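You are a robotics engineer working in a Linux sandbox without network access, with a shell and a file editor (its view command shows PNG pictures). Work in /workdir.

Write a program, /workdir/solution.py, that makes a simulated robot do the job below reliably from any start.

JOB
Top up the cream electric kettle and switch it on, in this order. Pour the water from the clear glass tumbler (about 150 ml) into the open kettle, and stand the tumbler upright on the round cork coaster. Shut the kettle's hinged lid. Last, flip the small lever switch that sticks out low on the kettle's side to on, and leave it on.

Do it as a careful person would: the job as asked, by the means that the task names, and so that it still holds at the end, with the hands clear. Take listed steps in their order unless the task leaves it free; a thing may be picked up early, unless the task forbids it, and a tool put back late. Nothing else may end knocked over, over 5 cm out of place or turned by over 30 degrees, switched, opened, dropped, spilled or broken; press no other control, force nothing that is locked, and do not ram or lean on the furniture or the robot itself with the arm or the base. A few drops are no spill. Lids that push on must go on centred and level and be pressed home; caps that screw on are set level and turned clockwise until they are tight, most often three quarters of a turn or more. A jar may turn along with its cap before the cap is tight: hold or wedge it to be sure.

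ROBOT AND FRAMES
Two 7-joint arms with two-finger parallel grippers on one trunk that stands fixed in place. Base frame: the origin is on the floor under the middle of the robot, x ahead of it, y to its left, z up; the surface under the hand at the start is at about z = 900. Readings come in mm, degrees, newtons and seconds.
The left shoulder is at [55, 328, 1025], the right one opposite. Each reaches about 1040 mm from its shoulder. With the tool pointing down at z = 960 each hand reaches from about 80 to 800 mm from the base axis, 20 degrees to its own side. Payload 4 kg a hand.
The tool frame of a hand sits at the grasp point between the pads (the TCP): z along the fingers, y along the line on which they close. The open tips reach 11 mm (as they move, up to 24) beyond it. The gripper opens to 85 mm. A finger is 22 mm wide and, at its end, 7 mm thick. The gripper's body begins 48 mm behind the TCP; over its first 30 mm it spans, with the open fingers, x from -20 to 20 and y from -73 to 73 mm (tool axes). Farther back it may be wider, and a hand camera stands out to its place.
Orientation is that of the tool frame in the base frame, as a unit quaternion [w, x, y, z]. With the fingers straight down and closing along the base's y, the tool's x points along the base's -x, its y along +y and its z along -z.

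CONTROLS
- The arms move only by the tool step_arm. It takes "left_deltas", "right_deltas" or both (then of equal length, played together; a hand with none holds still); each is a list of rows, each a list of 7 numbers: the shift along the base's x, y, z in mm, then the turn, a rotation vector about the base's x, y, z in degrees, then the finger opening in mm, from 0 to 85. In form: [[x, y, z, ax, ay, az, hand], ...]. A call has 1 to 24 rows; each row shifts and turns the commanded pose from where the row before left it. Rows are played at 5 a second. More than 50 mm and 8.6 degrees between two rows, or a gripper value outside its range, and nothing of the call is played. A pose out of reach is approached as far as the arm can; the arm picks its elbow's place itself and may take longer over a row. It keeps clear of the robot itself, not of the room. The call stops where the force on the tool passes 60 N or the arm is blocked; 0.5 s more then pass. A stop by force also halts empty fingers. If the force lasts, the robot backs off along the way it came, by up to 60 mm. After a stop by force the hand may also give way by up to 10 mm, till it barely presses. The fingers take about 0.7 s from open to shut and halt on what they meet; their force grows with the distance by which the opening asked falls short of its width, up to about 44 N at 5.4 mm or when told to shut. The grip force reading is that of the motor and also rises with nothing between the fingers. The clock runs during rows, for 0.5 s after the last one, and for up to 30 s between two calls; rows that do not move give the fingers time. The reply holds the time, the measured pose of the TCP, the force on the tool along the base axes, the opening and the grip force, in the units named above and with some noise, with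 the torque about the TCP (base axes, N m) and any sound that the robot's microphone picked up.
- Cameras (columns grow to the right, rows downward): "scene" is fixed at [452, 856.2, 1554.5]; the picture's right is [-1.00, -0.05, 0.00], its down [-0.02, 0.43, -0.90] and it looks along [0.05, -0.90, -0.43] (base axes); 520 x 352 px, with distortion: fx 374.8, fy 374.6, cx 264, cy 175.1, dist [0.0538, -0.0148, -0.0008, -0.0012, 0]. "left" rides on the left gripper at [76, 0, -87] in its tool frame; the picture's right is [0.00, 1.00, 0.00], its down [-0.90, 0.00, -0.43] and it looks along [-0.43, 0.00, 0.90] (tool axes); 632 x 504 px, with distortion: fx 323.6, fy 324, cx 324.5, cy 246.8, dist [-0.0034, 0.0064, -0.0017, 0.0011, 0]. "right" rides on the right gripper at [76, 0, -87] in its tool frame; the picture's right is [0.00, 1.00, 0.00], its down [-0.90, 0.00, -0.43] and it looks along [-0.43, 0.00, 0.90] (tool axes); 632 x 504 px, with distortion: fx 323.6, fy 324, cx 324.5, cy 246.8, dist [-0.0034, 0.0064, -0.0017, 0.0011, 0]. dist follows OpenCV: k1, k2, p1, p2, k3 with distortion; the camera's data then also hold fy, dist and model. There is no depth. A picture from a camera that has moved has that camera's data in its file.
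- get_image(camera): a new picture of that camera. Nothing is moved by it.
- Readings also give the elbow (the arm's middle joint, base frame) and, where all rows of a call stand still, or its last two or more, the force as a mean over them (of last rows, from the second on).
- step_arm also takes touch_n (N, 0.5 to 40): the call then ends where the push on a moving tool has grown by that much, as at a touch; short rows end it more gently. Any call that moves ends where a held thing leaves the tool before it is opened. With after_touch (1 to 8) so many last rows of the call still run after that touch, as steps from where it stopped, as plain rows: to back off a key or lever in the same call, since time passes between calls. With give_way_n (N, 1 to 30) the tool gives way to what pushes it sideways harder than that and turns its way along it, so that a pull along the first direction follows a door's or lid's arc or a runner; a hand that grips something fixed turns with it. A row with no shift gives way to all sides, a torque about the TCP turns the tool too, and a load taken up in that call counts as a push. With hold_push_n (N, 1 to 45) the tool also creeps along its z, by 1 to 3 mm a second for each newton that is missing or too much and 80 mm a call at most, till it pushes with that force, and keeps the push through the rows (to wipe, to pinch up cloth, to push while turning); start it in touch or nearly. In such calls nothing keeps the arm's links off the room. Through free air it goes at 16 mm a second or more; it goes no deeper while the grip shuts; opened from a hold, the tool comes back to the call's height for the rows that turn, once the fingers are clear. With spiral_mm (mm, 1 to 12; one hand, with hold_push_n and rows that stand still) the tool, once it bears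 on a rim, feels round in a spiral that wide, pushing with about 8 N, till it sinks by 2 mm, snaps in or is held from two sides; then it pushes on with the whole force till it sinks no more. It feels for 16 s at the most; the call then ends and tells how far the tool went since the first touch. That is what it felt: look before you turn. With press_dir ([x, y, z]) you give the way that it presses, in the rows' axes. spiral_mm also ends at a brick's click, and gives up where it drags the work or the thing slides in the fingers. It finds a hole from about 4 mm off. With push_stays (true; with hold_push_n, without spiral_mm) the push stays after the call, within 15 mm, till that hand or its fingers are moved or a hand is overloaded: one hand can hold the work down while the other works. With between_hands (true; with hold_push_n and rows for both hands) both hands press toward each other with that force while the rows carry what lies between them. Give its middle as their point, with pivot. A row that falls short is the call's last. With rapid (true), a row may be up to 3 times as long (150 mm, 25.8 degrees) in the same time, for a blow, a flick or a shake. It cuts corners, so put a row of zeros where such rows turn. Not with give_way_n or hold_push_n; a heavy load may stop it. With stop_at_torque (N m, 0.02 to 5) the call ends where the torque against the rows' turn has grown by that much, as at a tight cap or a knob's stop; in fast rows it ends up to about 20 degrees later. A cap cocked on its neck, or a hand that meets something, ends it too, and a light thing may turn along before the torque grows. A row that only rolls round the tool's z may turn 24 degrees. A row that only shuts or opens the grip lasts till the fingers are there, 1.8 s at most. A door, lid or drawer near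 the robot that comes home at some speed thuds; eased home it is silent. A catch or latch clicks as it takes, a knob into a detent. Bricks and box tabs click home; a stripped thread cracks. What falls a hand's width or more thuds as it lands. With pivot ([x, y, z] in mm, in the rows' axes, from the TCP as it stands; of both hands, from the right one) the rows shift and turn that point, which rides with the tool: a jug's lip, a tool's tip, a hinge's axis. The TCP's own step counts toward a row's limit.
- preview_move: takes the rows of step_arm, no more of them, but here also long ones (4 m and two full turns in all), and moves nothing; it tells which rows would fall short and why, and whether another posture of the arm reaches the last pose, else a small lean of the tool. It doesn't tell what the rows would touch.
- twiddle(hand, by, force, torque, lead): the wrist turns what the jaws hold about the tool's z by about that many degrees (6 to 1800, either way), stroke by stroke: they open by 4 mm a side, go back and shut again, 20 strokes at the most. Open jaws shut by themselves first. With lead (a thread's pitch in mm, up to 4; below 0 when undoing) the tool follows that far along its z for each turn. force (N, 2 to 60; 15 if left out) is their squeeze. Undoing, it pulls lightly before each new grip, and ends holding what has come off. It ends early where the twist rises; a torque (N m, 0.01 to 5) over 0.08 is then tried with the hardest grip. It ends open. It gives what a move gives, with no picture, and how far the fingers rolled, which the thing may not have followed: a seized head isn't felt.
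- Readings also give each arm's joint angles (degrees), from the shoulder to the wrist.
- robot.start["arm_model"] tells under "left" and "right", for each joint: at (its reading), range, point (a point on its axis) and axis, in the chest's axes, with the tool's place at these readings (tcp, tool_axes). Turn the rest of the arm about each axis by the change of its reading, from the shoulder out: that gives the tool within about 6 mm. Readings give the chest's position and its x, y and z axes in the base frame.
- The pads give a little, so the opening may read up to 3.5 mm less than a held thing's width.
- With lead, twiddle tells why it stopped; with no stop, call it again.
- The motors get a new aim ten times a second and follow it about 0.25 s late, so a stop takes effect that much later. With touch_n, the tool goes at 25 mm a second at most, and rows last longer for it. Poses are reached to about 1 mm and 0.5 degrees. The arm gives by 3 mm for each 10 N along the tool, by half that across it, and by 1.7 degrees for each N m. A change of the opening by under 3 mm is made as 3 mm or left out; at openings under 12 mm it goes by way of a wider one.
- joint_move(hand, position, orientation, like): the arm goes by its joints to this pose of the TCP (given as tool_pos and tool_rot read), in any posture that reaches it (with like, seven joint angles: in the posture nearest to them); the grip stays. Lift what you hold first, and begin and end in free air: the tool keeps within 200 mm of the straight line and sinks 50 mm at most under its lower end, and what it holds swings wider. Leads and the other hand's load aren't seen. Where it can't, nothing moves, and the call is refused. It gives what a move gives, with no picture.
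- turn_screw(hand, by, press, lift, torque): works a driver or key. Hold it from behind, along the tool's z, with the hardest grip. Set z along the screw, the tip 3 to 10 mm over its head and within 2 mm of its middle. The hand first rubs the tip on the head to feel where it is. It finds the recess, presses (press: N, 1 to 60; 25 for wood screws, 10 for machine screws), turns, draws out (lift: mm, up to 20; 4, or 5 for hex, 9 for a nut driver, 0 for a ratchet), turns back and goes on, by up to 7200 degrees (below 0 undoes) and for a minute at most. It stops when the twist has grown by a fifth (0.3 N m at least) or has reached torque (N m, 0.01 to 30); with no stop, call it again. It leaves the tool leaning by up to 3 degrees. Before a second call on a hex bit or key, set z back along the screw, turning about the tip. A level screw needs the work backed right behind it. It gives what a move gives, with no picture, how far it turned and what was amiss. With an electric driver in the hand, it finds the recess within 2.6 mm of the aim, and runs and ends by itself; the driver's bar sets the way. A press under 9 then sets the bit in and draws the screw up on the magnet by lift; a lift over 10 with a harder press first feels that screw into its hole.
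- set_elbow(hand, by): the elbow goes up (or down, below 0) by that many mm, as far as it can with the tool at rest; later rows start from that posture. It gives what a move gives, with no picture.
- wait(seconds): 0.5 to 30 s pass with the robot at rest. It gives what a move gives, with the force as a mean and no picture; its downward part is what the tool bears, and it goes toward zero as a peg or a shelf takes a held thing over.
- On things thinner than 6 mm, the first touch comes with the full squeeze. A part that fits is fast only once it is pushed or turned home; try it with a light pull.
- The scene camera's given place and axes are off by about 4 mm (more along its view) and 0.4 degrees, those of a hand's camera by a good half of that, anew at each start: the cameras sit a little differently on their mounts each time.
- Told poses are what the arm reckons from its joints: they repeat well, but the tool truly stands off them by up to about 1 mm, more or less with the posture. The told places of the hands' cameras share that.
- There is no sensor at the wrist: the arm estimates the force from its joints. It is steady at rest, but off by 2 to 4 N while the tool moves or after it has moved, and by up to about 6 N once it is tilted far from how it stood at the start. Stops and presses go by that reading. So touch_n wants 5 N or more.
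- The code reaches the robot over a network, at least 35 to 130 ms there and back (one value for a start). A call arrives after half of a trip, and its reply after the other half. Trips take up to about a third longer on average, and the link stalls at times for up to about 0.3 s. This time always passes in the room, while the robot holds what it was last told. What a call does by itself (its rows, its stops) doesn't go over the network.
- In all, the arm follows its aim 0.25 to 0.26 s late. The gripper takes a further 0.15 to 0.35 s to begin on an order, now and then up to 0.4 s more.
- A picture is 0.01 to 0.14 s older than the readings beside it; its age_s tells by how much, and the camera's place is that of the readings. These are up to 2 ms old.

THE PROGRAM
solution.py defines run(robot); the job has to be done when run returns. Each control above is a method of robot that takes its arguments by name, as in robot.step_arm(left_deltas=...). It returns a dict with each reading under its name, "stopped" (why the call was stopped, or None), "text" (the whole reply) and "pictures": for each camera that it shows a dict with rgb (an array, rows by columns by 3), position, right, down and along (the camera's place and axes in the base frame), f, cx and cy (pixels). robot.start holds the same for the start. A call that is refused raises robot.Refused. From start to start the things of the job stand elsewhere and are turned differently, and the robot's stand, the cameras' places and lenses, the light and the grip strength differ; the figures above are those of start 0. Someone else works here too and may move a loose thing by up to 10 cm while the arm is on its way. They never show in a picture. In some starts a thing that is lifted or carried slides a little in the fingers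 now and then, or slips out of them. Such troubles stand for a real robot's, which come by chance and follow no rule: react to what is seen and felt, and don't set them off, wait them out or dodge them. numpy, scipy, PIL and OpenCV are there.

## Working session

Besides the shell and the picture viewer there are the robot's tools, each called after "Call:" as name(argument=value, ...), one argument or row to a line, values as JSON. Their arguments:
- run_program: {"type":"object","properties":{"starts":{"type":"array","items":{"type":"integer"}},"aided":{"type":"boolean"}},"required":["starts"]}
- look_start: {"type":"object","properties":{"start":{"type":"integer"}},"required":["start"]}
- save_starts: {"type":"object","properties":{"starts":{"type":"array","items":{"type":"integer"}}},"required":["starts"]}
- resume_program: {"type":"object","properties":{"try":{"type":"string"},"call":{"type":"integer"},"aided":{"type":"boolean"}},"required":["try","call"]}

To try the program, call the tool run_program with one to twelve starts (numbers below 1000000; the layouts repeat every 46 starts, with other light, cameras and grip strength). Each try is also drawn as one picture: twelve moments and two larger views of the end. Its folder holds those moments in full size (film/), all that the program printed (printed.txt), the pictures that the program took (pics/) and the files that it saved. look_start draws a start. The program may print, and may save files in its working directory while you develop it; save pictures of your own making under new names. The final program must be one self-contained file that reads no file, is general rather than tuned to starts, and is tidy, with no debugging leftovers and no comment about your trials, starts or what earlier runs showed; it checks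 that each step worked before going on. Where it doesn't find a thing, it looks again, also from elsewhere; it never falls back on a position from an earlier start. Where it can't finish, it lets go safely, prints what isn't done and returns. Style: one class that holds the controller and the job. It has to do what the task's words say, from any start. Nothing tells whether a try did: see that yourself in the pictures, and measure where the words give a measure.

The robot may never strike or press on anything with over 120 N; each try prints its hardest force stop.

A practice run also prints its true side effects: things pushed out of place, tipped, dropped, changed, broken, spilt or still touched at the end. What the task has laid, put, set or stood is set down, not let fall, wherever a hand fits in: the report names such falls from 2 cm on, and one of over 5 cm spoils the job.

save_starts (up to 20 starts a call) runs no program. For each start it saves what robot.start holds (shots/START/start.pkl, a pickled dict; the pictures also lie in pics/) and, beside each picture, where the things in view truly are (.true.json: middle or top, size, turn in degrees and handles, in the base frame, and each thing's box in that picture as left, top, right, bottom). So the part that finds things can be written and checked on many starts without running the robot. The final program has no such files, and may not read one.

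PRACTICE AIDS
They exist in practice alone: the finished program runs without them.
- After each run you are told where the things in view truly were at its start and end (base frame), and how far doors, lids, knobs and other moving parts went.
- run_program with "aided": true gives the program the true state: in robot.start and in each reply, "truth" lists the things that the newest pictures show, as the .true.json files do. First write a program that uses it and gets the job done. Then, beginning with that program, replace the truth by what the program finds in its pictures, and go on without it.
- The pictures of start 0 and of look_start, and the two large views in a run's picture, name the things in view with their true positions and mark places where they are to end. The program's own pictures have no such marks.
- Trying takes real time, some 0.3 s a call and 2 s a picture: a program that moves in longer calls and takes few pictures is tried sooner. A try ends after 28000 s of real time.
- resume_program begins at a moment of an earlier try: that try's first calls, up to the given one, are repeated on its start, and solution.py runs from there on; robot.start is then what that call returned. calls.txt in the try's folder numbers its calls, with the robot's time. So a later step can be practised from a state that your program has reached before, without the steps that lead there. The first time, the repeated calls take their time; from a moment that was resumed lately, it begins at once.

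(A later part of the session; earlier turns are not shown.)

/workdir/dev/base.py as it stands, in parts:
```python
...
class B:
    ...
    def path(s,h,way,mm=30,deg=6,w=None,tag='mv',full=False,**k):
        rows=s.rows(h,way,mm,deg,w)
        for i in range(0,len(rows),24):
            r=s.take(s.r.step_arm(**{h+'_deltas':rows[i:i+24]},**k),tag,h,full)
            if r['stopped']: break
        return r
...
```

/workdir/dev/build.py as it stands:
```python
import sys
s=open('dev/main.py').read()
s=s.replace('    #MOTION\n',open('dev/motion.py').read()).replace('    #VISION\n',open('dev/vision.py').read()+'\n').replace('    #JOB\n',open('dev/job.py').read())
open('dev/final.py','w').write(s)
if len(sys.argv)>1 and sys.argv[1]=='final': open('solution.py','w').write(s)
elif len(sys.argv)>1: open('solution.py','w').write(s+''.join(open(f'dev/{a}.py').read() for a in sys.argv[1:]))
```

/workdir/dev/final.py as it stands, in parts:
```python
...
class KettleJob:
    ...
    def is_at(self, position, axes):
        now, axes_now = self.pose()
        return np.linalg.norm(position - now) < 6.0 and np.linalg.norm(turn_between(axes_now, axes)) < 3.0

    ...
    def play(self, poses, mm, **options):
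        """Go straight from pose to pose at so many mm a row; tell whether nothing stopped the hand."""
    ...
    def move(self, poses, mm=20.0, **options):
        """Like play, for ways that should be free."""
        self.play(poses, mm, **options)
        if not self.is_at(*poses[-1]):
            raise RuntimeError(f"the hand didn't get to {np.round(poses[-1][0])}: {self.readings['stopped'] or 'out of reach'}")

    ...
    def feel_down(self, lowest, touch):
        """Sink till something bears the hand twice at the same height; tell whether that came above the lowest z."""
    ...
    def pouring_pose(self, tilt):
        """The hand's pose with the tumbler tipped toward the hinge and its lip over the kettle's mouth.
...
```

```bash
cd /workdir; cat > dev/sub.py <<'E'
def sub(f,a,b):
    f='/workdir/dev/'+f+'.py'; s=open(f).read(); assert s.count(a)==1,(f,a,s.count(a)); open(f,'w').write(s.replace(a,b))
E
python3 - <<'E'
import sys; sys.path.insert(0,'dev'); from sub import sub
sub('motion','''        """Like play, for ways that should be free."""
        self.play(poses, mm, **options)
''','''        """Like play, for ways that should be free. A hand that starts out pressing falls short and is sent on."""
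        if self.play(poses, mm) and not self.is_at(*poses[-1]):
            self.play(poses[-1:], mm)
''')
sub('motion','def move(self, poses, mm=20.0, **options):','def move(self, poses, mm=20.0):')
sub('job','self.feel_down(shut_z - 10.0, 8.0)','self.feel_down(shut_z - 20.0, 8.0)')
sub('job','''            self.move([self.pouring_pose(tilts[0])], 8.0)
            self.move([self.pouring_pose(tilt) for tilt in tilts[1:]], 30.0)
''','''            self.move([self.pouring_pose(tilt) for tilt in tilts], 8.0)
''')
sub('wrap',"w{r[h+'_width']} e","F{np.array(r[h+'_contact_force'])} w{r[h+'_width']} e")
E
python3 dev/build.py wrap
cat > dev/rep.py <<'E'
import sys,glob,re
for d in sorted(glob.glob(f'runs/{sys.argv[1]}_start*'),key=lambda s:int(s.split('start')[1])):
    L=open(d+'/printed.txt').read().split('\n'); o=[]
    def vals(k): return [l.strip()[len(k)+1:] for l in L if l.strip().startswith(k+' ')]
    print('==',d,'done',sum(l.startswith('Done') for l in L),[l for l in L if l.startswith('cpu')])
    for l in L:
        if re.search('REFUSED|MOVED|Stopped|withdrawn|Traceback|Error|thud|blocked',l) or ('stopped' in l and 'as much as was asked' not in l): print('   ',l[:220])
    sq=lambda s:re.sub(r'\s+',' ',s.replace('.]',']').replace('. ',' ').replace('[ ','['))
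    print('  rate',sq(' '.join(dict.fromkeys(vals('rate_glass')))),'| glass',sq(' '.join(vals('fit_standing_glass'))))
    print('  coaster',sq(' '.join(vals('spot_coaster'))),'|',sq(' '.join(re.sub(r'\(.*','',v) for v in vals('fit_coaster'))),'| head',sq(' '.join(v[v.index('easy')+5:] for v in vals('clear_heading'))))
    h=[float(v.split()[-1]) for v in vals('fit_held_glass')]; k=vals('fit_kettle')
    q=[[float(x) for x in re.search(r'q\[(.*?)\]',l).group(1).split()] for l in L[1:] if ' q[' in l]; e=[int(re.search(r' e(\d+)',l).group(1)) for l in L if ' q[' in l]
    print('  kettle',sq(' '.join(k[:2])),'| held min',min(h,default=0),'grips',sq(' '.join(dict.fromkeys(vals('check_grip')))),'| bend',-max(x[5] for x in q),-min(x[5] for x in q),'q5',max(abs(x[4]) for x in q),'q7',max(abs(x[6]) for x in q),'elbow',min(e),'lamp',vals('lamp_is_lit'))
E
```

```text
(no output)
```

Call:
run_program(
  starts=[0,1,2,5,6,8],
  aided=true,
)

```text
start 0: the program ran to its end; ended at 196 s after 92 calls; force stops 0; side effects: none; picture: runs/009_start0/film.png
truly, at the start (base frame, mm): tumbler middle [378.0, -251.0, 946.0], turned -171.0 degrees; electric kettle middle [796.0, -140.0, 1014.0], turned -140.0 degrees; coaster top [379.0, 152.0, 906.0], turned 61.0 degrees; kettle lid middle [779.0, -155.0, 1172.0], turned to 82.0 degrees (shut 0.0, open 82.0); kettle switch middle [715.0, -82.0, 938.0], turned to 0.0 degrees (shut 0.0, open 14.0); coaster middle [379.0, 152.0, 903.0], turned 61.0 degrees; sponge middle [620.0, 335.0, 916.0]; teacup middle [625.0, 200.0, 931.0], turned -70.0 degrees; blue cloth middle [664.0, -339.0, 901.0], its own corners [[559.0, -255.0, 902.0], [576.0, -442.0, 902.0], [764.0, -416.0, 901.0], [743.0, -232.0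, 902.0]], 95% lying open; teacup middle [620.0, 70.0, 931.0], turned -120.0 degrees; creased tissue middle [717.0, 496.0, 902.0], its own corners [[667.0, 549.0, 903.0], [676.0, 437.0, 900.0], [768.0, 443.0, 902.0], [761.0, 554.0, 902.0]], 100% lying open
truly, at the end (base frame, mm): tumbler middle [378.0, 151.0, 952.0], turned -163.0 degrees; electric kettle middle [796.0, -140.0, 1014.0], turned -140.0 degrees; coaster top [379.0, 152.0, 906.0], turned 61.0 degrees; kettle lid middle [818.0, -123.0, 1115.0], turned to -0.0 degrees (shut 0.0, open 82.0); kettle switch middle [717.0, -82.0, 928.0], turned to 14.0 degrees (shut 0.0, open 14.0); teacup middle [620.0, 70.0, 931.0], turned -120.0 degrees; teacup middle [625.0, 200.0, 931.0], turned -70.0 degrees; coaster middle [379.0, 152.0, 903.0], turned 61.0 degrees
truly, parts that move: kettle lid turns from 0 (shut) to 82 (open) degrees: 82 at the start, -0 to 82 on the way, -0 at the end; kettle switch turns from 0 (shut) to 14 (open) degrees: 0 at the start, 0 to 14 on the way, 14 at the end; kitchen scale tare button slides from 0 (shut) to 2 (open) mm: -0 at the start, -0 to -0 on the way, -0 at the end

start 1: the program ran to its end; ended at 189 s after 89 calls; force stops 0; side effects: none; picture: runs/009_start1/film.png
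truly, at the start (base frame, mm): tumbler middle [392.0, -111.0, 946.0], turned -57.0 degrees; electric kettle middle [796.0, -140.0, 1014.0], turned -140.0 degrees; coaster top [454.0, 161.0, 906.0], turned 21.0 degrees; kettle lid middle [779.0, -155.0, 1172.0], turned to 82.0 degrees (shut 0.0, open 82.0); kettle switch middle [715.0, -82.0, 938.0], turned to 0.0 degrees (shut 0.0, open 14.0); coaster middle [454.0, 161.0, 903.0], turned 21.0 degrees; sponge middle [620.0, 335.0, 916.0]; teacup middle [625.0, 200.0, 931.0], turned -70.0 degrees; blue cloth middle [664.0, -339.0, 901.0], its own corners [[559.0, -255.0, 902.0], [576.0, -442.0, 902.0], [764.0, -416.0, 901.0], [743.0, -232.0, 902.0]], 95% lying open; teacup middle [620.0, 70.0, 931.0], turned -120.0 degrees; tea drawer middle [506.0, 235.0, 746.0], slid to -0.0 (shut 0.0, open 370.0); creased tissue middle [717.0, 496.0, 902.0], its own corners [[667.0, 549.0, 903.0], [676.0, 437.0, 900.0], [768.0, 443.0, 902.0], [761.0, 554.0, 902.0]], 100% lying open
truly, at the end (base frame, mm): tumbler middle [456.0, 160.0, 952.0], turned -41.0 degrees; electric kettle middle [796.0, -140.0, 1014.0], turned -140.0 degrees; coaster top [454.0, 161.0, 906.0], turned 20.0 degrees; kettle lid middle [818.0, -123.0, 1115.0], turned to -0.0 degrees (shut 0.0, open 82.0); kettle switch middle [717.0, -82.0, 928.0], turned to 14.0 degrees (shut 0.0, open 14.0); teacup middle [620.0, 70.0, 931.0], turned -120.0 degrees; teacup middle [625.0, 200.0, 931.0], turned -70.0 degrees; coaster middle [454.0, 161.0, 903.0], turned 20.0 degrees
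truly, parts that move: kettle lid turns from 0 (shut) to 82 (open) degrees: 82 at the start, -0 to 82 on the way, -0 at the end; kettle switch turns from 0 (shut) to 14 (open) degrees: 0 at the start, 0 to 14 on the way, 14 at the end; tea drawer slides from 0 (shut) to 370 (open) mm: -0 at the start, -0 to -0 on the way, -0 at the end; kitchen scale tare button slides from 0 (shut) to 2 (open) mm: -0 at the start, -0 to -0 on the way, -0 at the end

start 2: the program ran to its end; ended at 192 s after 89 calls; force stops 0; side effects: none; picture: runs/009_start2/film.png
truly, at the start (base frame, mm): tumbler middle [425.0, -135.0, 946.0], turned -122.0 degrees; electric kettle middle [746.0, -140.0, 1014.0], turned -140.0 degrees; coaster top [402.0, 183.0, 906.0], turned -37.0 degrees; kettle lid middle [729.0, -155.0, 1172.0], turned to 82.0 degrees (shut 0.0, open 82.0); kettle switch middle [665.0, -82.0, 938.0], turned to 0.0 degrees (shut 0.0, open 14.0); blue cloth middle [614.0, -339.0, 901.0], its own corners [[509.0, -255.0, 902.0], [526.0, -442.0, 902.0], [714.0, -416.0, 901.0], [693.0, -232.0, 902.0]], 95% lying open; coaster middle [402.0, 183.0, 903.0], turned -37.0 degrees; sponge middle [570.0, 335.0, 916.0]; teacup middle [575.0, 200.0, 931.0], turned -70.0 degrees; kitchen scale tare button middle [774.0, -420.0, 919.0], slid to -0.0 (shut 0.0, open 2.0); teacup middle [570.0, 70.0, 931.0], turned -120.0 degrees; creased tissue middle [667.0, 496.0, 902.0], its own corners [[617.0, 549.0, 903.0], [626.0, 437.0, 900.0], [718.0, 443.0, 902.0], [711.0, 554.0, 902.0]], 100% lying open; tea drawer middle [456.0, 235.0, 746.0], slid to -0.0 (shut 0.0, open 370.0); kettle base middle [770.0, -120.0, 911.0], turned -140.0 degrees; dip dish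 middle [705.0, 220.0, 915.0], turned -90.0 degrees; kitchen scale middle [860.0, -365.0, 909.0], turned -90.0 degrees
truly, at the end (base frame, mm): tumbler middle [402.0, 179.0, 952.0], turned -124.0 degrees; electric kettle middle [746.0, -140.0, 1014.0], turned -140.0 degrees; coaster top [402.0, 183.0, 906.0], turned -37.0 degrees; kettle lid middle [768.0, -123.0, 1115.0], turned to -0.0 degrees (shut 0.0, open 82.0); kettle switch middle [667.0, -82.0, 928.0], turned to 14.0 degrees (shut 0.0, open 14.0); teacup middle [570.0, 70.0, 931.0], turned -120.0 degrees; teacup middle [575.0, 200.0, 931.0], turned -70.0 degrees; coaster middle [402.0, 183.0, 903.0], turned -37.0 degrees; dip dish middle [705.0, 220.0, 915.0], turned -90.0 degrees
truly, parts that move: kettle lid turns from 0 (shut) to 82 (open) degrees: 82 at the start, -0 to 82 on the way, -0 at the end; kettle switch turns from 0 (shut) to 14 (open) degrees: 0 at the start, 0 to 14 on the way, 14 at the end; kitchen scale tare button slides from 0 (shut) to 2 (open) mm: -0 at the start, -0 to -0 on the way, -0 at the end; tea drawer slides from 0 (shut) to 370 (open) mm: -0 at the start, -0 to -0 on the way, -0 at the end

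start 5: the program ran to its end; ended at 194 s after 93 calls; force stops 0; side effects: none; picture: runs/009_start5/film.png
truly, at the start (base frame, mm): tumbler middle [482.0, -277.0, 946.0], turned 39.0 degrees; electric kettle middle [796.0, -140.0, 1014.0], turned -140.0 degrees; coaster top [337.0, 187.0, 906.0], turned -96.0 degrees; kettle lid middle [779.0, -155.0, 1172.0], turned to 82.0 degrees (shut 0.0, open 82.0); kettle switch middle [715.0, -82.0, 938.0], turned to 0.0 degrees (shut 0.0, open 14.0); coaster middle [337.0, 187.0, 903.0], turned -96.0 degrees; sponge middle [620.0, 335.0, 916.0]; teacup middle [625.0, 200.0, 931.0], turned -70.0 degrees; blue cloth middle [664.0, -339.0, 901.0], its own corners [[559.0, -255.0, 902.0], [576.0, -442.0, 902.0], [764.0, -416.0, 901.0], [743.0, -232.0, 902.0]], 95% lying open; teacup middle [620.0, 70.0, 931.0], turned -120.0 degrees; creased tissue middle [717.0, 496.0, 902.0], its own corners [[667.0, 549.0, 903.0], [676.0, 437.0, 900.0], [768.0, 443.0, 902.0], [761.0, 554.0, 902.0]], 100% lying open
truly, at the end (base frame, mm): tumbler middle [334.0, 182.0, 952.0], turned 11.0 degrees; electric kettle middle [796.0, -140.0, 1014.0], turned -140.0 degrees; coaster top [337.0, 187.0, 906.0], turned -96.0 degrees; kettle lid middle [818.0, -123.0, 1115.0], turned to -0.0 degrees (shut 0.0, open 82.0); kettle switch middle [716.0, -82.0, 928.0], turned to 14.0 degrees (shut 0.0, open 14.0); teacup middle [620.0, 70.0, 931.0], turned -120.0 degrees; teacup middle [625.0, 200.0, 931.0], turned -70.0 degrees
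truly, parts that move: kettle lid turns from 0 (shut) to 82 (open) degrees: 82 at the start, -0 to 82 on the way, -0 at the end; kettle switch turns from 0 (shut) to 14 (open) degrees: 0 at the start, 0 to 14 on the way, 14 at the end; kitchen scale tare button slides from 0 (shut) to 2 (open) mm: -0 at the start, -0 to -0 on the way, -0 at the end

start 6: the program ran to its end; ended at 202 s after 93 calls; force stops 0; side effects: none; picture: runs/009_start6/film.png
truly, at the start (base frame, mm): tumbler middle [283.0, -54.0, 946.0], turned -16.0 degrees; electric kettle middle [746.0, -190.0, 1014.0], turned -140.0 degrees; coaster top [321.0, 93.0, 906.0], turned 172.0 degrees; kettle lid middle [729.0, -205.0, 1172.0], turned to 82.0 degrees (shut 0.0, open 82.0); kettle switch middle [665.0, -132.0, 938.0], turned to 0.0 degrees (shut 0.0, open 14.0); sponge middle [570.0, 285.0, 916.0]; teacup middle [575.0, 150.0, 931.0], turned -70.0 degrees; blue cloth middle [614.0, -389.0, 901.0], its own corners [[509.0, -305.0, 902.0], [526.0, -492.0, 902.0], [714.0, -466.0, 901.0], [693.0, -282.0, 902.0]], 95% lying open; coaster middle [321.0, 93.0, 903.0], turned 172.0 degrees; creased tissue middle [667.0, 446.0, 902.0], its own corners [[617.0, 499.0, 903.0], [626.0, 387.0, 900.0], [718.0, 393.0, 902.0], [711.0, 504.0, 902.0]], 100% lying open; teacup middle [570.0, 20.0, 931.0], turned -120.0 degrees; dip dish middle [705.0, 170.0, 915.0], turned -90.0 degrees; teaspoon middle [720.0, 280.0, 907.0], turned -20.0 degrees
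truly, at the end (base frame, mm): tumbler middle [320.0, 92.0, 952.0], turned -10.0 degrees; electric kettle middle [746.0, -190.0, 1014.0], turned -140.0 degrees; coaster top [321.0, 93.0, 906.0], turned 172.0 degrees; kettle lid middle [768.0, -173.0, 1115.0], turned to -0.0 degrees (shut 0.0, open 82.0); kettle switch middle [667.0, -132.0, 928.0], turned to 14.0 degrees (shut 0.0, open 14.0); teacup middle [570.0, 20.0, 931.0], turned -120.0 degrees; teacup middle [575.0, 150.0, 931.0], turned -70.0 degrees; dip dish middle [705.0, 170.0, 915.0], turned -90.0 degrees
truly, parts that move: kettle lid turns from 0 (shut) to 82 (open) degrees: 82 at the start, -0 to 82 on the way, -0 at the end; kettle switch turns from 0 (shut) to 14 (open) degrees: 0 at the start, 0 to 14 on the way, 14 at the end; kitchen scale tare button slides from 0 (shut) to 2 (open) mm: -0 at the start, -0 to -0 on the way, -0 at the end

start 8: the program ran to its end; ended at 187 s after 92 calls; force stops 0; side effects: none; picture: runs/009_start8/film.png
truly, at the start (base frame, mm): tumbler middle [279.0, 81.0, 946.0], turned 151.0 degrees; electric kettle middle [746.0, -140.0, 1014.0], turned -140.0 degrees; kettle lid middle [729.0, -155.0, 1172.0], turned to 82.0 degrees (shut 0.0, open 82.0); kettle switch middle [665.0, -82.0, 938.0], turned to 0.0 degrees (shut 0.0, open 14.0); sponge middle [570.0, 335.0, 916.0]; teacup middle [575.0, 200.0, 931.0], turned -70.0 degrees; blue cloth middle [614.0, -339.0, 901.0], its own corners [[509.0, -255.0, 902.0], [526.0, -442.0, 902.0], [714.0, -416.0, 901.0], [693.0, -232.0, 902.0]], 95% lying open; coaster middle [287.0, -54.0, 903.0], turned 106.0 degrees; teacup middle [570.0, 70.0, 931.0], turned -120.0 degrees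; creased tissue middle [667.0, 496.0, 902.0], its own corners [[617.0, 549.0, 903.0], [626.0, 437.0, 900.0], [718.0, 443.0, 902.0], [711.0, 554.0, 902.0]], 100% lying open; dip dish middle [705.0, 220.0, 915.0], turned -90.0 degrees; teaspoon middle [720.0, 330.0, 907.0], turned -20.0 degrees
truly, at the end (base frame, mm): tumbler middle [288.0, -58.0, 952.0], turned 155.0 degrees; electric kettle middle [746.0, -140.0, 1014.0], turned -140.0 degrees; coaster top [287.0, -54.0, 906.0], turned 106.0 degrees; kettle lid middle [768.0, -123.0, 1115.0], turned to -0.0 degrees (shut 0.0, open 82.0); kettle switch middle [667.0, -82.0, 928.0], turned to 14.0 degrees (shut 0.0, open 14.0); teacup middle [570.0, 70.0, 931.0], turned -120.0 degrees; teacup middle [575.0, 200.0, 931.0], turned -70.0 degrees; dip dish middle [705.0, 220.0, 915.0], turned -90.0 degrees
truly, parts that move: kettle lid turns from 0 (shut) to 82 (open) degrees: 82 at the start, -0 to 82 on the way, -0 at the end; kettle switch turns from 0 (shut) to 14 (open) degrees: 0 at the start, 0 to 14 on the way, 14 at the end; kitchen scale tare button slides from 0 (shut) to 2 (open) mm: -0 at the start, -0 to -0 on the way, -0 at the end
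```

```bash
cd /workdir; python3 dev/rep.py 009; tail -22 runs/009_start5/printed.txt | cut -c1-170
```

```text
== runs/009_start0 done 4 ['cpu 37']
  rate [-1 0] 1.09 | glass [-2 -1] 0.91 [-2 -2] 0.88 [-3 -1] 0.73 [-2 -2] 0.84 [-2 -0] 0.86
  coaster [-0 -1] 0.90 [-2 -0] 0.57 [-90 -395] 0.18 | [-2 -1] 0.63 [-2 -2] 0.93  | head -85 -> -85 -86 -> -86
  kettle [-2 -0] 0.6 0.84 0.57 [-1 2] 116.4 0.74 0.35 | held min 0.3 grips [29 -1 -1 0] [36 2 -0 -0] [42 1 -0 -2] [46 2 -0 -3] | bend 8.0 108.0 q5 149.0 q7 148.0 elbow 1258 lamp ['True']
== runs/009_start1 done 4 ['cpu 36']
  rate [2 2] 1.37 [2 2] 1.38 | glass [1 2] 0.95 [1 2] 0.92 [1 2] 0.94 [1 2] 0.87 [-1 3] 0.88
  coaster [1 1] 0.90 [2 2] 0.79 [-139 -225] 0.22 | [2 1] 0.88 [-0 3] 0.92  | head -88 -> -88 -72 -> -72
  kettle [2 -0] -0.0 0.80 0.59 [2 -0] 116.2 0.74 0.33 | held min 0.8 grips [48 -0 0 0] | bend 9.0 108.0 q5 148.0 q7 147.0 elbow 1241 lamp ['True']
== runs/009_start2 done 4 ['cpu 35']
  rate [0 0] 0.93 [-0 0] 0.93 | glass [0 3] 0.93 [-0 2] 0.95 [-0 2] 0.90 [-0 2] 0.87 [0 2] 0.88
  coaster [1 -2] 0.88 [2 0] 0.57 [357 -314] 0.00 | [1 -1] 0.87 [0 1] 0.93  | head -82 -> -82 -79 -> -79
  kettle [1 0] 0.5 0.76 0.62 [2 1] 112.6 0.75 0.37 | held min 0.75 grips [48 -0 0 0] | bend -1.0 108.0 q5 151.0 q7 152.0 elbow 1284 lamp ['True']
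== runs/009_start5 done 4 ['cpu 36']
  rate [-3 2] 0.99 | glass [-2 0] 0.92 [-1 1] 0.87 [-1 1] 0.76 [-1 2] 0.79 [-2 0] 0.86
  coaster [-3 -3] 0.88 [-4 0] 0.52 [ 1 -260] 0.13 | [-3 -2] 0.83 [-3 -0] 0.94  | head -72 -> -72 -92 -> -92
  kettle [-2 -1] 0.1 0.81 0.56 [2 7] 116.5 0.70 0.33 | held min 0.4 grips [48 -0 0 0] [53 1 -0 -4] [56 4 -0 0] | bend 8.0 108.0 q5 149.0 q7 146.0 elbow 1245 lamp ['True']
== runs/009_start6 done 4 ['cpu 36']
  rate [-2 1] 0.83 | glass [1 2] 0.77 [1 1] 0.90 [1 2] 0.90 [1 1] 0.81 [-0 0] 0.87
  coaster [-3 -2] 0.89 [-2 -2] 0.54 [433 -278] 0.00 | [-1 0] 0.87 [-0 1] 0.93  | head -107 -> -107 -101 -> -101
  kettle [-2 0] 0.9 0.81 0.66 [0 3] 121.0 0.72 0.18 | held min 0.81 grips [48 2 0 0] | bend 2.0 108.0 q5 155.0 q7 159.0 elbow 1271 lamp ['True']
== runs/009_start8 done 4 ['cpu 36']
  rate [2 1] 0.59 | glass [1 0] 0.74 [1 2] 0.64 [2 0] 0.76 [-1 3] 0.73 [0 1] 0.67
  coaster [2 2] 0.82 [2 0] 0.90 [2 0] 0.81 | [289 -54] 0.88 [288 -53] 0.96  | head -109 -> -109 -106 -> -106
  kettle [2 3] 1.0 0.78 0.60 [2 -1] 112.7 0.75 0.35 | held min 0.71 grips [48 -2 0 0] | bend -1.0 108.0 q5 150.0 q7 151.0 elbow 1281 lamp ['True']
#76 step_ t162 p[ 717. -147. 1211.] q[  40.   35.   19.   55.  142.  -38. -146.] F[ 3.  1. -1.] w0.0 e1368  
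#77 step_ t169 p[ 808.  -70. 1150.] q[  25.   43.   11.   50.  133.  -39. -132.] F[ 3.  1. -1.] w0.0 e1330  click
#78 step_ t172 p[ 809.  -70. 1140.] q[  25.   43.   10.   52.  131.  -37. -129.] F[ 4. -0. -0.] w0.0 e1331 stopped in row 11 (left hand): the force on the tool changed by
#79 step_ t174 p[ 809.  -70. 1140.] q[  26.   43.   11.   52.  131.  -38. -130.] F[ 3. -0. -0.] w0.0 e1330 stopped in row 8 (left hand): the force on the tool changed by 
#80 step_ t176 p[ 779.  -41. 1216.] q[  26.   37.   16.   50.  134.  -47. -135.] F[ 3. -0. -3.] w0.0 e1361  
Done: shut the lid
#81 joint t177 p[ 669.   -5. 1254.] q[  30.   21.   19.   66.  138.  -51. -134.] F[ 3. -0. -2.] w0.0 e1416  
#82 joint t178 p[ 560.   30. 1290.] q[  32.    7.   16.   75.  148.  -57. -140.] F[ 3.  0. -1.] w0.0 e1442  
      fit_kettle [-4. -0.] 0.1 0.83 0.55
      fit_kettle [0. 6.] 116.2 0.67 0.34
#85 joint t181 p[ 604.    1. 1205.] q[  34.   14.   15.   82.  145.  -42. -138.] F[ 2.  0. -1.] w0.0 e1434  
#86 joint t183 p[ 648.  -28. 1120.] q[  35.   22.   13.   86.  140.  -29. -134.] F[ 3.  1. -2.] w0.0 e1414  
#87 step_ t185 p[700. -74. 975.] q[  28.   39.   -0.   85.  123.  -12. -114.] F[ 3.  1. -1.] w0.0 e1351  
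#88 step_ t188 p[700. -74. 956.] q[  25.   41.   -6.   86.  121.   -8. -110.] F[ 3. -0. -1.] w0.0 e1343  click
#89 step_ t190 p[ 648.  -28. 1053.] q[  30.   26.    6.   93.  128.  -19. -120.] F[ 3.  0. -2.] w0.0 e1404  
      lamp_is_lit True
#91 step_ t191 p[ 649.  -28. 1120.] q[  37.   22.   17.   86.  138.  -30. -133.] F[ 3.  1. -2.] w0.0 e1413  
Done: switch the kettle on
#92 joint t193 p[ 604.    2. 1205.] q[  36.   13.   18.   83.  144.  -42. -137.] F[ 3. -0. -2.] w0.0 e1434  
#93 joint t194 p[ 560.   30. 1290.] q[  34.    7.   19.   74.  147.  -58. -139.] F[ 3. -0. -2.] w0.0 e1442  
cpu 36
                                                                                                                                                                          
```

View /workdir/runs/009_start2/film.png

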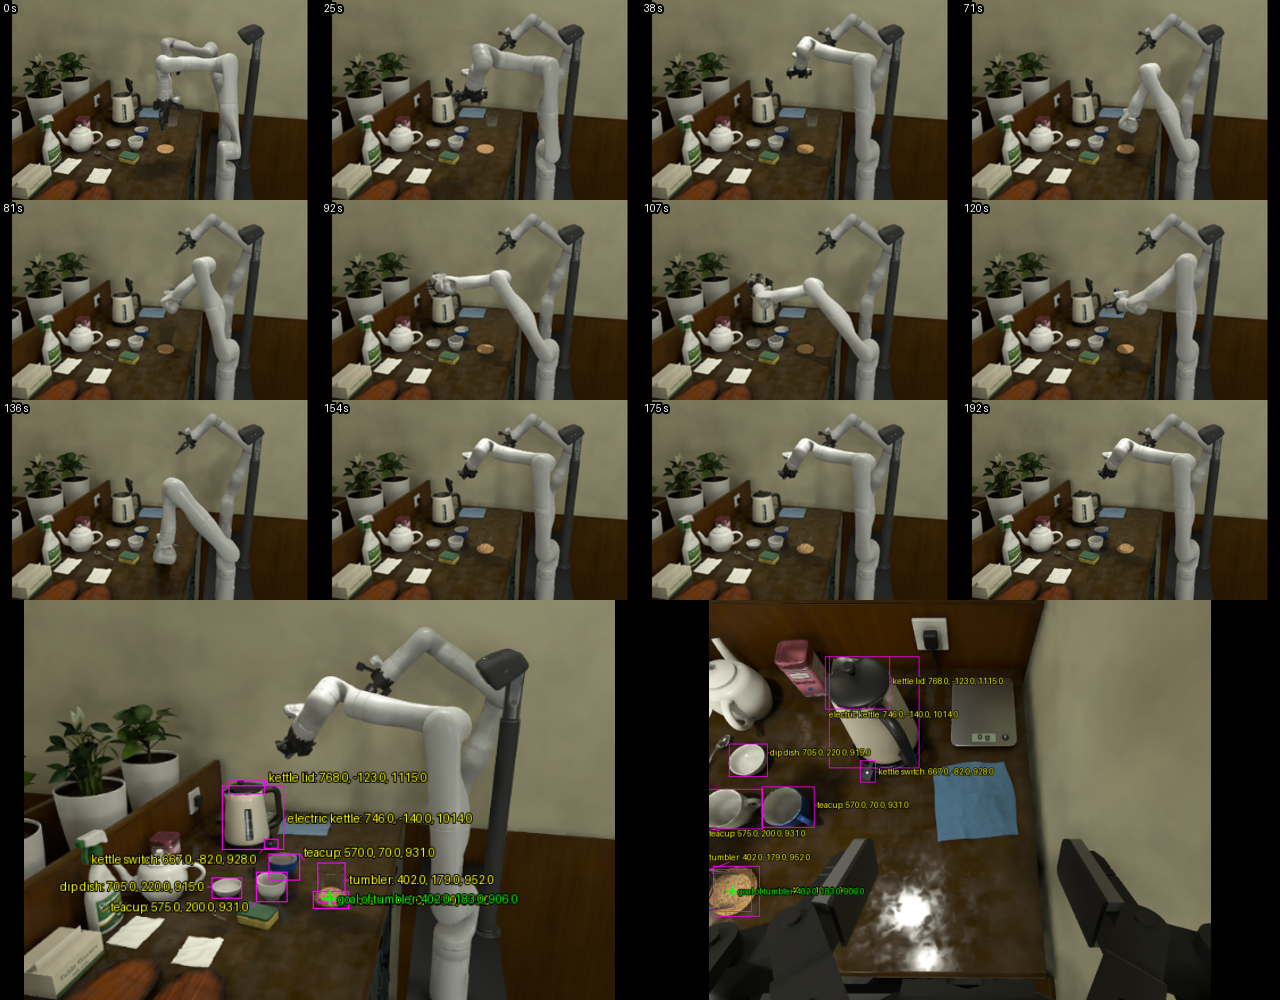

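```bash
cd /workdir; for s in 0 5; do echo == $s; awk '/fit_held/{f=1} f' runs/009_start$s/printed.txt | sed '/Done: stand/q' | grep -v fit_kettle | sed -E 's/ q\[[^]]*\]//; s/ F\[[^]]*\]//; s/ e1[0-9]+//; s/ +/ /g; s/\. / /g; s/\.\]/]/g' | cut -c1-90 | paste -sd' ' | sed 's/ #/\n#/g; s/fit_held_glass/H/g; s/check_grip/G/g' | cut -c1-170; done
```

```text
== 0
 H [44 3 1 3] 0.88
#27 step_ t82 p[ 376 -252 964] w77.1 in[-16 -1 4] tilt0 
#28 step_ t84 p[ 375 -252 1080] w77.1 in[-16 -1 3] tilt0 
#29 joint t86 p[ 435 -147 1096] w77.1 in[-16 -1 3] tilt0 
#30 joint t87 p[ 497 -40 1113] w77.1 in[-16 -1 4] tilt0 
#31 joint t89 p[ 557 65 1130] w77.1 in[-16 -1 3] tilt0   H [44 3 2 2] 0.30  H [26 1 1 3] 0.86  G [29 -1 -1 0]
#33 joint t91 p[ 658 50 1172] w77.1 in[-15 -1 3] tilt0 
#34 joint t93 p[ 759 35 1214] w77.1 in[-16 -1 3] tilt0   H [24 1 2 2] 0.83  H [24 1 2 3] 0.83  G [29 -1 -1 0]
#37 step_ t96 p[ 856 -79 1194] w77.1 in[-15 -2 3] tilt0   H [26 1 0 1] 0.87  H [27 1 0 1] 0.87  G [29 -1 -1 0]
#40 step_ t99 p[ 864 -71 1206] w77.1 in[-16 -2 3] tilt40   H [24 2 1 3] 0.82  H [24 2 1 3] 0.82  G [29 -1 -1 0]
#42 step_ t105 p[ 865 -91 1201] w77.1 in[-18 -2 3] tilt80   H [25 2 1 4] 0.85  H [25 2 1 3] 0.83  G [29 -1 -1 0]
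#44 step_ t109 p[ 843 -108 1202] w77.1 in[-19 -1 3] tilt118 
#45 wait t112 p[ 842 -108 1201] w77.1 in[-19 -1 3] tilt118   H [25 1 1 2] 0.88  H [26 1 1 2] 0.86  G [29 -1 -1 0]
#47 step_ t117 p[ 857 -78 1195] w76.4 in[-14 -1 3] tilt0 
#48 step_ t119 p[ 759 36 1220] w76.4 in[-14 -2 3] tilt0 
#49 step_ t120 p[ 760 36 1219] w76.4 in[-15 -1 3] tilt1 
#50 joint t123 p[ 659 51 1174] w76.4 in[-14 -2 3] tilt1 
#51 joint t126 p[ 558 66 1130] w75.2 in[-8 -1 2] tilt1  Done: pour the water into the kettle
#52 joint t129 p[ 465 164 1120] w75.2 in[-9 -1 2] tilt16 
#53 joint t131 p[ 371 261 1110] w75.2 in[-10 -1 2] tilt31   H [26 2 1 2] 0.50  H [32 4 1 2] 0.94  G [36 2 -0 -0]  fit_coaster [-2 -1] 0.63 (0.63, 0.44, 1.75)  clear_headi
#56 joint t133 p[ 374 206 1096] w75.2 in[-10 -1 2] tilt16 
#57 joint t135 p[ 377 150 1080] w74.5 in[-5 -1 2] tilt1   H [33 6 1 1] 0.49  H [38 3 1 1] 0.87  G [42 1 -0 -2]
#59 step_ t137 p[377 152 996] w74.1 in[-1 -2 1] tilt1   H [40 5 0 -0] 0.50  H [43 4 1 -0] 0.87  G [46 2 -0 -3]
#61 step_ t139 p[377 152 970] w74.1 in[-1 -1 2] tilt1 
#62 step_ t142 p[377 152 954] w74.1 in[-2 -1 2] tilt1 stopped in row 11 (left hand): the f
#63 step_ t143 p[376 152 954] w74.1 in[-1 -2 2] tilt1 stopped in row 3 (left hand): the fo
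#64 step_ t145 p[376 152 954] w85.1 in[-1 -2 2] tilt0 
#65 step_ t148 p[ 372 224 1090] w85.1   fit_standing_glass [-2 -0] 0.86  fit_coaster [-2 -2] 0.93 (0.93, 0.56, 0.99) Done: stand the tumbler on the coaster
== 5
 H [47 2 1 1] 0.86
#27 step_ t81 p[ 481 -275 962] w75.1 in[2 0 1] tilt0 
#28 step_ t83 p[ 482 -276 1080] w75.1 in[3 0 1] tilt0 
#29 joint t84 p[ 508 -161 1097] w75.1 in[3 0 1] tilt1 
#30 joint t86 p[ 533 -47 1112] w74.8 in[2 1 2] tilt0 
#31 joint t87 p[ 559 67 1130] w74.0 in[2 0 2] tilt1   H [47 3 2 2] 0.86  H [46 4 2 2] 0.87  G [48 -0 0 0]
#33 joint t90 p[ 660 51 1162] w74.0 in[3 0 2] tilt1 
#34 joint t92 p[ 760 36 1195] w74.0 in[3 1 3] tilt1   H [46 2 1 1] 0.82  H [47 1 3 -0] 0.83  G [48 -0 0 0]
#37 step_ t95 p[ 857 -78 1177] w74.0 in[3 1 3] tilt1   H [47 3 2 1] 0.98  H [46 4 2 2] 0.98  G [48 -0 0 0]
#40 step_ t98 p[ 873 -64 1191] w74.0 in[ 3 -0 2] tilt39   H [46 3 2 1] 0.83  H [46 4 2 2] 0.85  G [48 -0 0 0]
#42 step_ t103 p[ 880 -83 1198] w73.6 in[ 5 -0 3] tilt79   H [48 3 2 0] 0.78  H [50 1 2 -1] 0.81  G [48 -0 0 0]
#44 step_ t107 p[ 857 -106 1211] w73.6 in[ 5 -0 3] tilt116 
#45 wait t110 p[ 857 -106 1211] w73.6 in[ 5 -1 3] tilt116   H [49 3 2 0] 0.87  H [49 3 2 -0] 0.93  G [48 -0 0 0]
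#47 step_ t116 p[ 857 -78 1176] w73.6 in[6 0 2] tilt2 
#48 step_ t118 p[ 760 36 1201] w73.2 in[9 0 2] tilt2 
#49 step_ t119 p[ 760 36 1201] w73.2 in[9 0 3] tilt2 
#50 joint t121 p[ 660 52 1165] w73.2 in[ 8 -0 3] tilt2 
#51 joint t122 p[ 559 67 1130] w73.2 in[ 9 -0 3] tilt2  Done: pour the water into the kettle
#52 joint t125 p[ 485 143 1123] w73.2 in[ 8 -0 2] tilt13 
#53 joint t127 p[ 411 219 1117] w73.2 in[ 8 -1 2] tilt22 
#54 joint t129 p[ 337 294 1110] w73.2 in[ 8 -0 3] tilt33   H [47 2 1 2] 0.40  H [53 3 1 -3] 0.85  G [53 1 -0 -4]  fit_coaster [-3 -2] 0.83 (0.83, 0.35, 1.92)  clear_headi
#57 joint t132 p[ 336 240 1095] w72.8 in[11 -1 3] tilt14 
#58 joint t133 p[ 334 185 1080] w72.8 in[11 0 4] tilt1   H [54 3 2 -1] 0.58  H [55 6 1 2] 0.81  G [56 4 -0 0]
#60 step_ t135 p[334 190 983] w72.8 in[11 0 3] tilt1   H [56 5 2 2] 0.82  H [55 6 1 3] 0.81  G [56 4 -0 0]
#62 step_ t137 p[333 189 960] w72.8 in[11 -0 3] tilt1 
#63 step_ t140 p[334 189 943] w72.8 in[10 -0 3] tilt1 stopped in row 11 (left hand): the f
#64 step_ t141 p[334 189 943] w72.8 in[10 -0 3] tilt0 stopped in row 3 (left hand): the fo
#65 step_ t143 p[334 189 943] w85.2 in[11 -0 4] tilt0 
#66 step_ t146 p[ 335 261 1078] w85.2   fit_standing_glass [-2 0] 0.86  fit_coaster [-3 -0] 0.94 (0.94, 0.57, 1.03) Done: stand the tumbler on the coaster
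```

```bash
cd /workdir; ls; ls dev; wc dev/main.py dev/motion.py dev/vision.py dev/job.py; cat dev/main.py dev/motion.py
```

```text
dev
pics
runs
shots
solution.py
start0
aided.py
base.py
build.py
final.py
head.py
job.py
kin.py
m1.png
m2.png
main.py
mont.py
motion.py
rep.py
show.py
sub.py
summ.py
t1.py
t10.py
t11.py
t12.py
t13.py
t14.py
t15.py
t16.py
t2.py
t3.py
t4.py
t5.py
t6.py
t7.py
t8.py
t9.py
vis.py
vision.py
wrap.py
  112   656  5210 dev/main.py
  105   593  5678 dev/motion.py
  227  1641 13756 dev/vision.py
  373  1989 19356 dev/job.py
  817  4879 44000 total
"""Top up the kettle from the tumbler, stand the tumbler on its coaster, shut the lid and switch on.

The left arm does the work, guided by its hand camera; the right arm is parked where its camera watches the
kettle. Things are found by fitting their outlines to the pictures. Units are mm, degrees and newtons.
"""
import cv2
import numpy as np
from scipy.optimize import differential_evolution, least_squares
from scipy.spatial.transform import Rotation

UP = np.array([0.0, 0.0, 1.0])
TABLE = 900.0
AREA_LOW, AREA_HIGH = np.array([160.0, -540.0]), np.array([760.0, 540.0])  # searched for tumbler and coaster
KETTLE_AREA_LOW, KETTLE_AREA_HIGH = np.array([450.0, -500.0]), np.array([1000.0, 500.0])

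GLASS_HEIGHT, GLASS_RADIUS, GLASS_FOOT_RADIUS = 92.0, 39.0, 34.0
WIDTH_PER_MM = 2.0 * (GLASS_RADIUS - GLASS_FOOT_RADIUS) / GLASS_HEIGHT
RIM_CUES = np.float32([[1, 1, 0], [0, 0, 0], [0, -1, -0.6]])  # in which its rim is low: red, red over blue, lack of blue
COASTER_TOP, COASTER_RADIUS = TABLE + 6.0, 50.0

# The kettle. Angles run anticlockwise from the side that has the handle and the hinge.
MOUTH_Z, MOUTH_RADIUS, BODY_FOOT_Z, BODY_TAPER = TABLE + 212.0, 60.0, TABLE + 30.0, 0.099
HINGE_RADIUS, HINGE_Z, LID_TOP = 62.0, TABLE + 215.0, TABLE + 221.0
GAUGE_ANGLES, GAUGE_Z = (-113.0, -93.0), (TABLE + 47.0, TABLE + 158.0)
HANDLE_RADIUS, HANDLE_Z, HANDLE_HALF_WIDTH = 124.0, (TABLE + 80.0, TABLE + 175.0), 11.0
LEVER_ANGLE, PADDLE_RADIUS, PADDLE_Z = -60.0, 116.0, TABLE + 42.0
LAMP_RADIUS, LAMP_Z = 107.0, TABLE + 32.0

# The hand. It takes the tumbler from the side, so that a roll of the wrist pours.
OPEN, SHUT = 85.0, 0.0
FINGERTIP = np.array([-11.0, 0.0, 22.0])  # the lower corner of the shut fingers, in the tool frame
HAND_OUTLINE = ((-20.0, 0.0, 48.0, 80.0, 110.0, 220.0, 260.0), (48.0, 52.0, 73.0, 73.0, 50.0, 40.0, 0.0))  # back, half width
WRIST_BACK = 355.0  # how far the wrist comes to lie behind a place that the hand approaches
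GRASP_PITCH, GRASP_HEIGHT, CARRY_Z = 17.0, 44.0, TABLE + 180.0
APPROACH = ((72.0, 136.0), (72.0, 50.0), (40.0, 12.0), (0.0, 0.0))  # stages: how far back, how far up
LEFT_POSTURE, RIGHT_POSTURE = (0.0, 10.0, 15.0, 80.0, 130.0, -80.0, -100.0), (0.0, -10.0, 0.0, 75.0, 0.0, 70.0, 0.0)

# Places to look from: position, heading and pitch of the hand.
TABLE_LOOKOUTS = (((430.0, 400.0, 1270.0), -60.0, 52.0), ((400.0, 190.0, 1270.0), -80.0, 52.0),
                  ((410.0, -40.0, 1270.0), -85.0, 48.0), ((480.0, -150.0, 1220.0), -100.0, 42.0),
                  ((500.0, 100.0, 1200.0), -100.0, 42.0))
KETTLE_LOOKOUTS = (((560.0, 30.0, 1290.0), -50.0, 40.0), ((620.0, 110.0, 1270.0), -60.0, 36.0),
                   ((500.0, 200.0, 1290.0), -25.0, 36.0))
RIGHT_LOOKOUT = ((420.0, -325.0, 1380.0), 0.0, 45.0)


def unit(vectors):
    return vectors / np.linalg.norm(vectors, axis=-1, keepdims=True)


def bearing(degrees):
    """Level unit vectors at the given angles from the base's x."""
    angle = np.radians(degrees)
    return np.stack([np.cos(angle), np.sin(angle), np.zeros_like(angle)], axis=-1)


def bearing_of(vectors):
    return np.degrees(np.arctan2(vectors[..., 1], vectors[..., 0]))


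def at_height(points, z):
    return np.asarray(points, float) @ np.eye(np.shape(points)[-1], 3) * [1, 1, 0] + UP * z


def apart(first, second):
    """The level distance between places."""
    return np.linalg.norm(first[..., :2] - second[..., :2], axis=-1)


def turn(axis, degrees):
    return Rotation.from_rotvec(unit(np.asarray(axis, float)) * degrees, degrees=True).as_matrix()


def turn_between(start, end):
    return Rotation.from_matrix(end @ start.T).as_rotvec(degrees=True)


def pointing(heading, pitch):
    """Tool axes with the fingers along a heading, pitched down, closing level, the camera on top."""
    along = bearing(heading) * np.cos(np.radians(pitch)) - UP * np.sin(np.radians(pitch))
    across = bearing(heading - 90.0)
    return np.column_stack([np.cross(across, along), across, along])


def maximise(score, low, high, count):
    """The best point in a box and its score: a broad sweep, whose best points are then bred on."""
    points = np.random.default_rng(0).uniform(low, high, (count, len(low)))
    best = differential_evolution(lambda columns: -score(columns.T), list(zip(low, high)), seed=0, maxiter=30, tol=1e-3,
                                  init=points[np.argsort(-score(points))[:40]], vectorized=True, updating="deferred",
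                                  polish=False)
    return best.x, -float(best.fun)


class KettleJob:
    def __init__(self, robot):
        self.robot = robot
        self.readings = dict(robot.start)
        self.arm = {key: np.array(value, float) for key, value in robot.start["arm_model"]["left"].items()}
        self.chest = np.array(robot.start["chest position"], float)
        self.shoulder = self.chest + self.arm["point"][1]
        self.opening = OPEN
        self.table_views = []
        self.glass = self.coaster = self.kettle = self.handle = self.kettle_from_right = None
        self.grip = self.grip_seen = self.grip_width = None  # while the tumbler is held: as it is, as seen, as felt

    #MOTION
    #VISION
    #JOB


def run(robot):
    KettleJob(robot).run()
    # ---------------------------------------------------------------- moving the arms

    def pose(self):
        w, x, y, z = self.readings["left_tool_rot"]
        return np.array(self.readings["left_tool_pos"], float), Rotation.from_quat([x, y, z, w]).as_matrix()

    def note(self, reply):
        """Keep the readings of a call; tell whether it ran to its end."""
        self.readings.update(reply)
        return not reply["stopped"]

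    def is_at(self, position, axes):
        now, axes_now = self.pose()
        return np.linalg.norm(position - now) < 6.0 and np.linalg.norm(turn_between(axes_now, axes)) < 3.0

    @staticmethod
    def legs(start, end, mm, degrees):
        """The straight way between two poses cut into equal legs: their number, shift and turn."""
        shift, spin = end[0] - start[0], turn_between(start[1], end[1])
        count = int(max(1, np.ceil(np.linalg.norm(shift) / mm), np.ceil(np.linalg.norm(spin) / degrees)))
        return count, shift / count, spin / count

    def play(self, poses, mm, **options):
        """Go straight from pose to pose at so many mm a row; tell whether nothing stopped the hand."""
        rows = []
        for start, end in zip([self.pose(), *poses], poses):
            count, shift, spin = self.legs(start, end, mm, 8.0)
            rows += [[*shift.tolist(), *spin.tolist(), self.opening]] * count
        return all(self.note(self.robot.step_arm(left_deltas=rows[first:first + 24], **options))
                   for first in range(0, len(rows), 24))

    def move(self, poses, mm=20.0):
        """Like play, for ways that should be free. A hand that starts out pressing falls short and is sent on."""
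        if self.play(poses, mm) and not self.is_at(*poses[-1]):
            self.play(poses[-1:], mm)
        if not self.is_at(*poses[-1]):
            raise RuntimeError(f"the hand didn't get to {np.round(poses[-1][0])}: {self.readings['stopped'] or 'out of reach'}")

    def set_fingers(self, opening):
        self.opening = opening
        self.note(self.robot.step_arm(left_deltas=[[0.0] * 6 + [opening]]))

    def feel_down(self, lowest, touch):
        """Sink till something bears the hand twice at the same height; tell whether that came above the lowest z."""
        position, axes = self.pose()
        for _ in range(5):
            before = self.pose()[0][2]
            if self.play([(at_height(position, lowest), axes)], 2.0, touch_n=touch):
                return False
            if before - self.pose()[0][2] < 1.5:
                return True
        return False

    def forward(self, joints):
        """The left tool's pose at the given joint angles."""
        position, axes = self.arm["tcp"], self.arm["tool_axes"].T
        changes = Rotation.from_rotvec(self.arm["axis"] * (joints - self.arm["at"])[:, None], degrees=True).as_matrix()
        for point, change in zip(self.arm["point"][::-1], changes[::-1]):
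            position, axes = point + change @ (position - point), change @ axes
        return self.chest + position, axes

    def posture(self, position, axes):
        """Joint angles for a pose, with the elbow high and the wrist neither straight nor bent to its limit."""
        def misfit(joints):
            reached, reached_axes = self.forward(joints)
            comfort = [joints[2] - LEFT_POSTURE[2], joints[5] - np.clip(joints[5], -95.0, -35.0)]
            return np.concatenate([reached - position, 5.0 * turn_between(axes, reached_axes), 0.05 * np.array(comfort)])

        low, high = self.arm["range"].T + [[8.0], [-8.0]]
        low[1:3], high[1:3], high[5] = -50.0, 75.0, -2.0
        seeds = np.clip([self.readings["left_joint angles"], LEFT_POSTURE], low + 1.0, high - 1.0)
        return min((least_squares(misfit, seed, bounds=(low, high), max_nfev=60) for seed in seeds), key=lambda fit: fit.cost).x

    def swing(self, hand, position, axes, like):
        """One move by the joints; tell whether it was made."""
        x, y, z, w = Rotation.from_matrix(axes).as_quat().tolist()
        try:
            return self.note(self.robot.joint_move(hand=hand, position=np.asarray(position, float).tolist(),
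                                                   orientation=[w, x, y, z], like=[float(angle) for angle in like]))
        except self.robot.Refused:
            return False

    def travel(self, position, axes):
        """Go through free air in short moves by the joints, which keep the tool level and the elbow in its place."""
        position = np.asarray(position, float)
        start, start_axes = self.pose()
        count, shift, spin = self.legs((start, start_axes), (position, axes), 160.0, 25.0)
        for leg in range(1, count + 1):
            pose = start + leg * shift, Rotation.from_rotvec(leg * spin, degrees=True).as_matrix() @ start_axes
            if not self.swing("left", *pose, self.posture(*pose)) and self.readings["stopped"]:
                raise RuntimeError(f"the hand was stopped on its way: {self.readings['stopped']}")
            if not self.is_at(*pose):
                self.move([pose])

    def unfold(self):
        """Bring both arms from wherever they start into their working postures."""
        position, heading, pitch = RIGHT_LOOKOUT
        if not self.swing("right", position, pointing(heading, pitch), RIGHT_POSTURE):
            raise RuntimeError("the right arm can't be parked")
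        for position, heading, pitch in TABLE_LOOKOUTS:
            pose = np.array(position), pointing(heading, pitch)
            if self.swing("left", *pose, self.posture(*pose)):
                return
        raise RuntimeError("the left arm can't get into its working posture")
```

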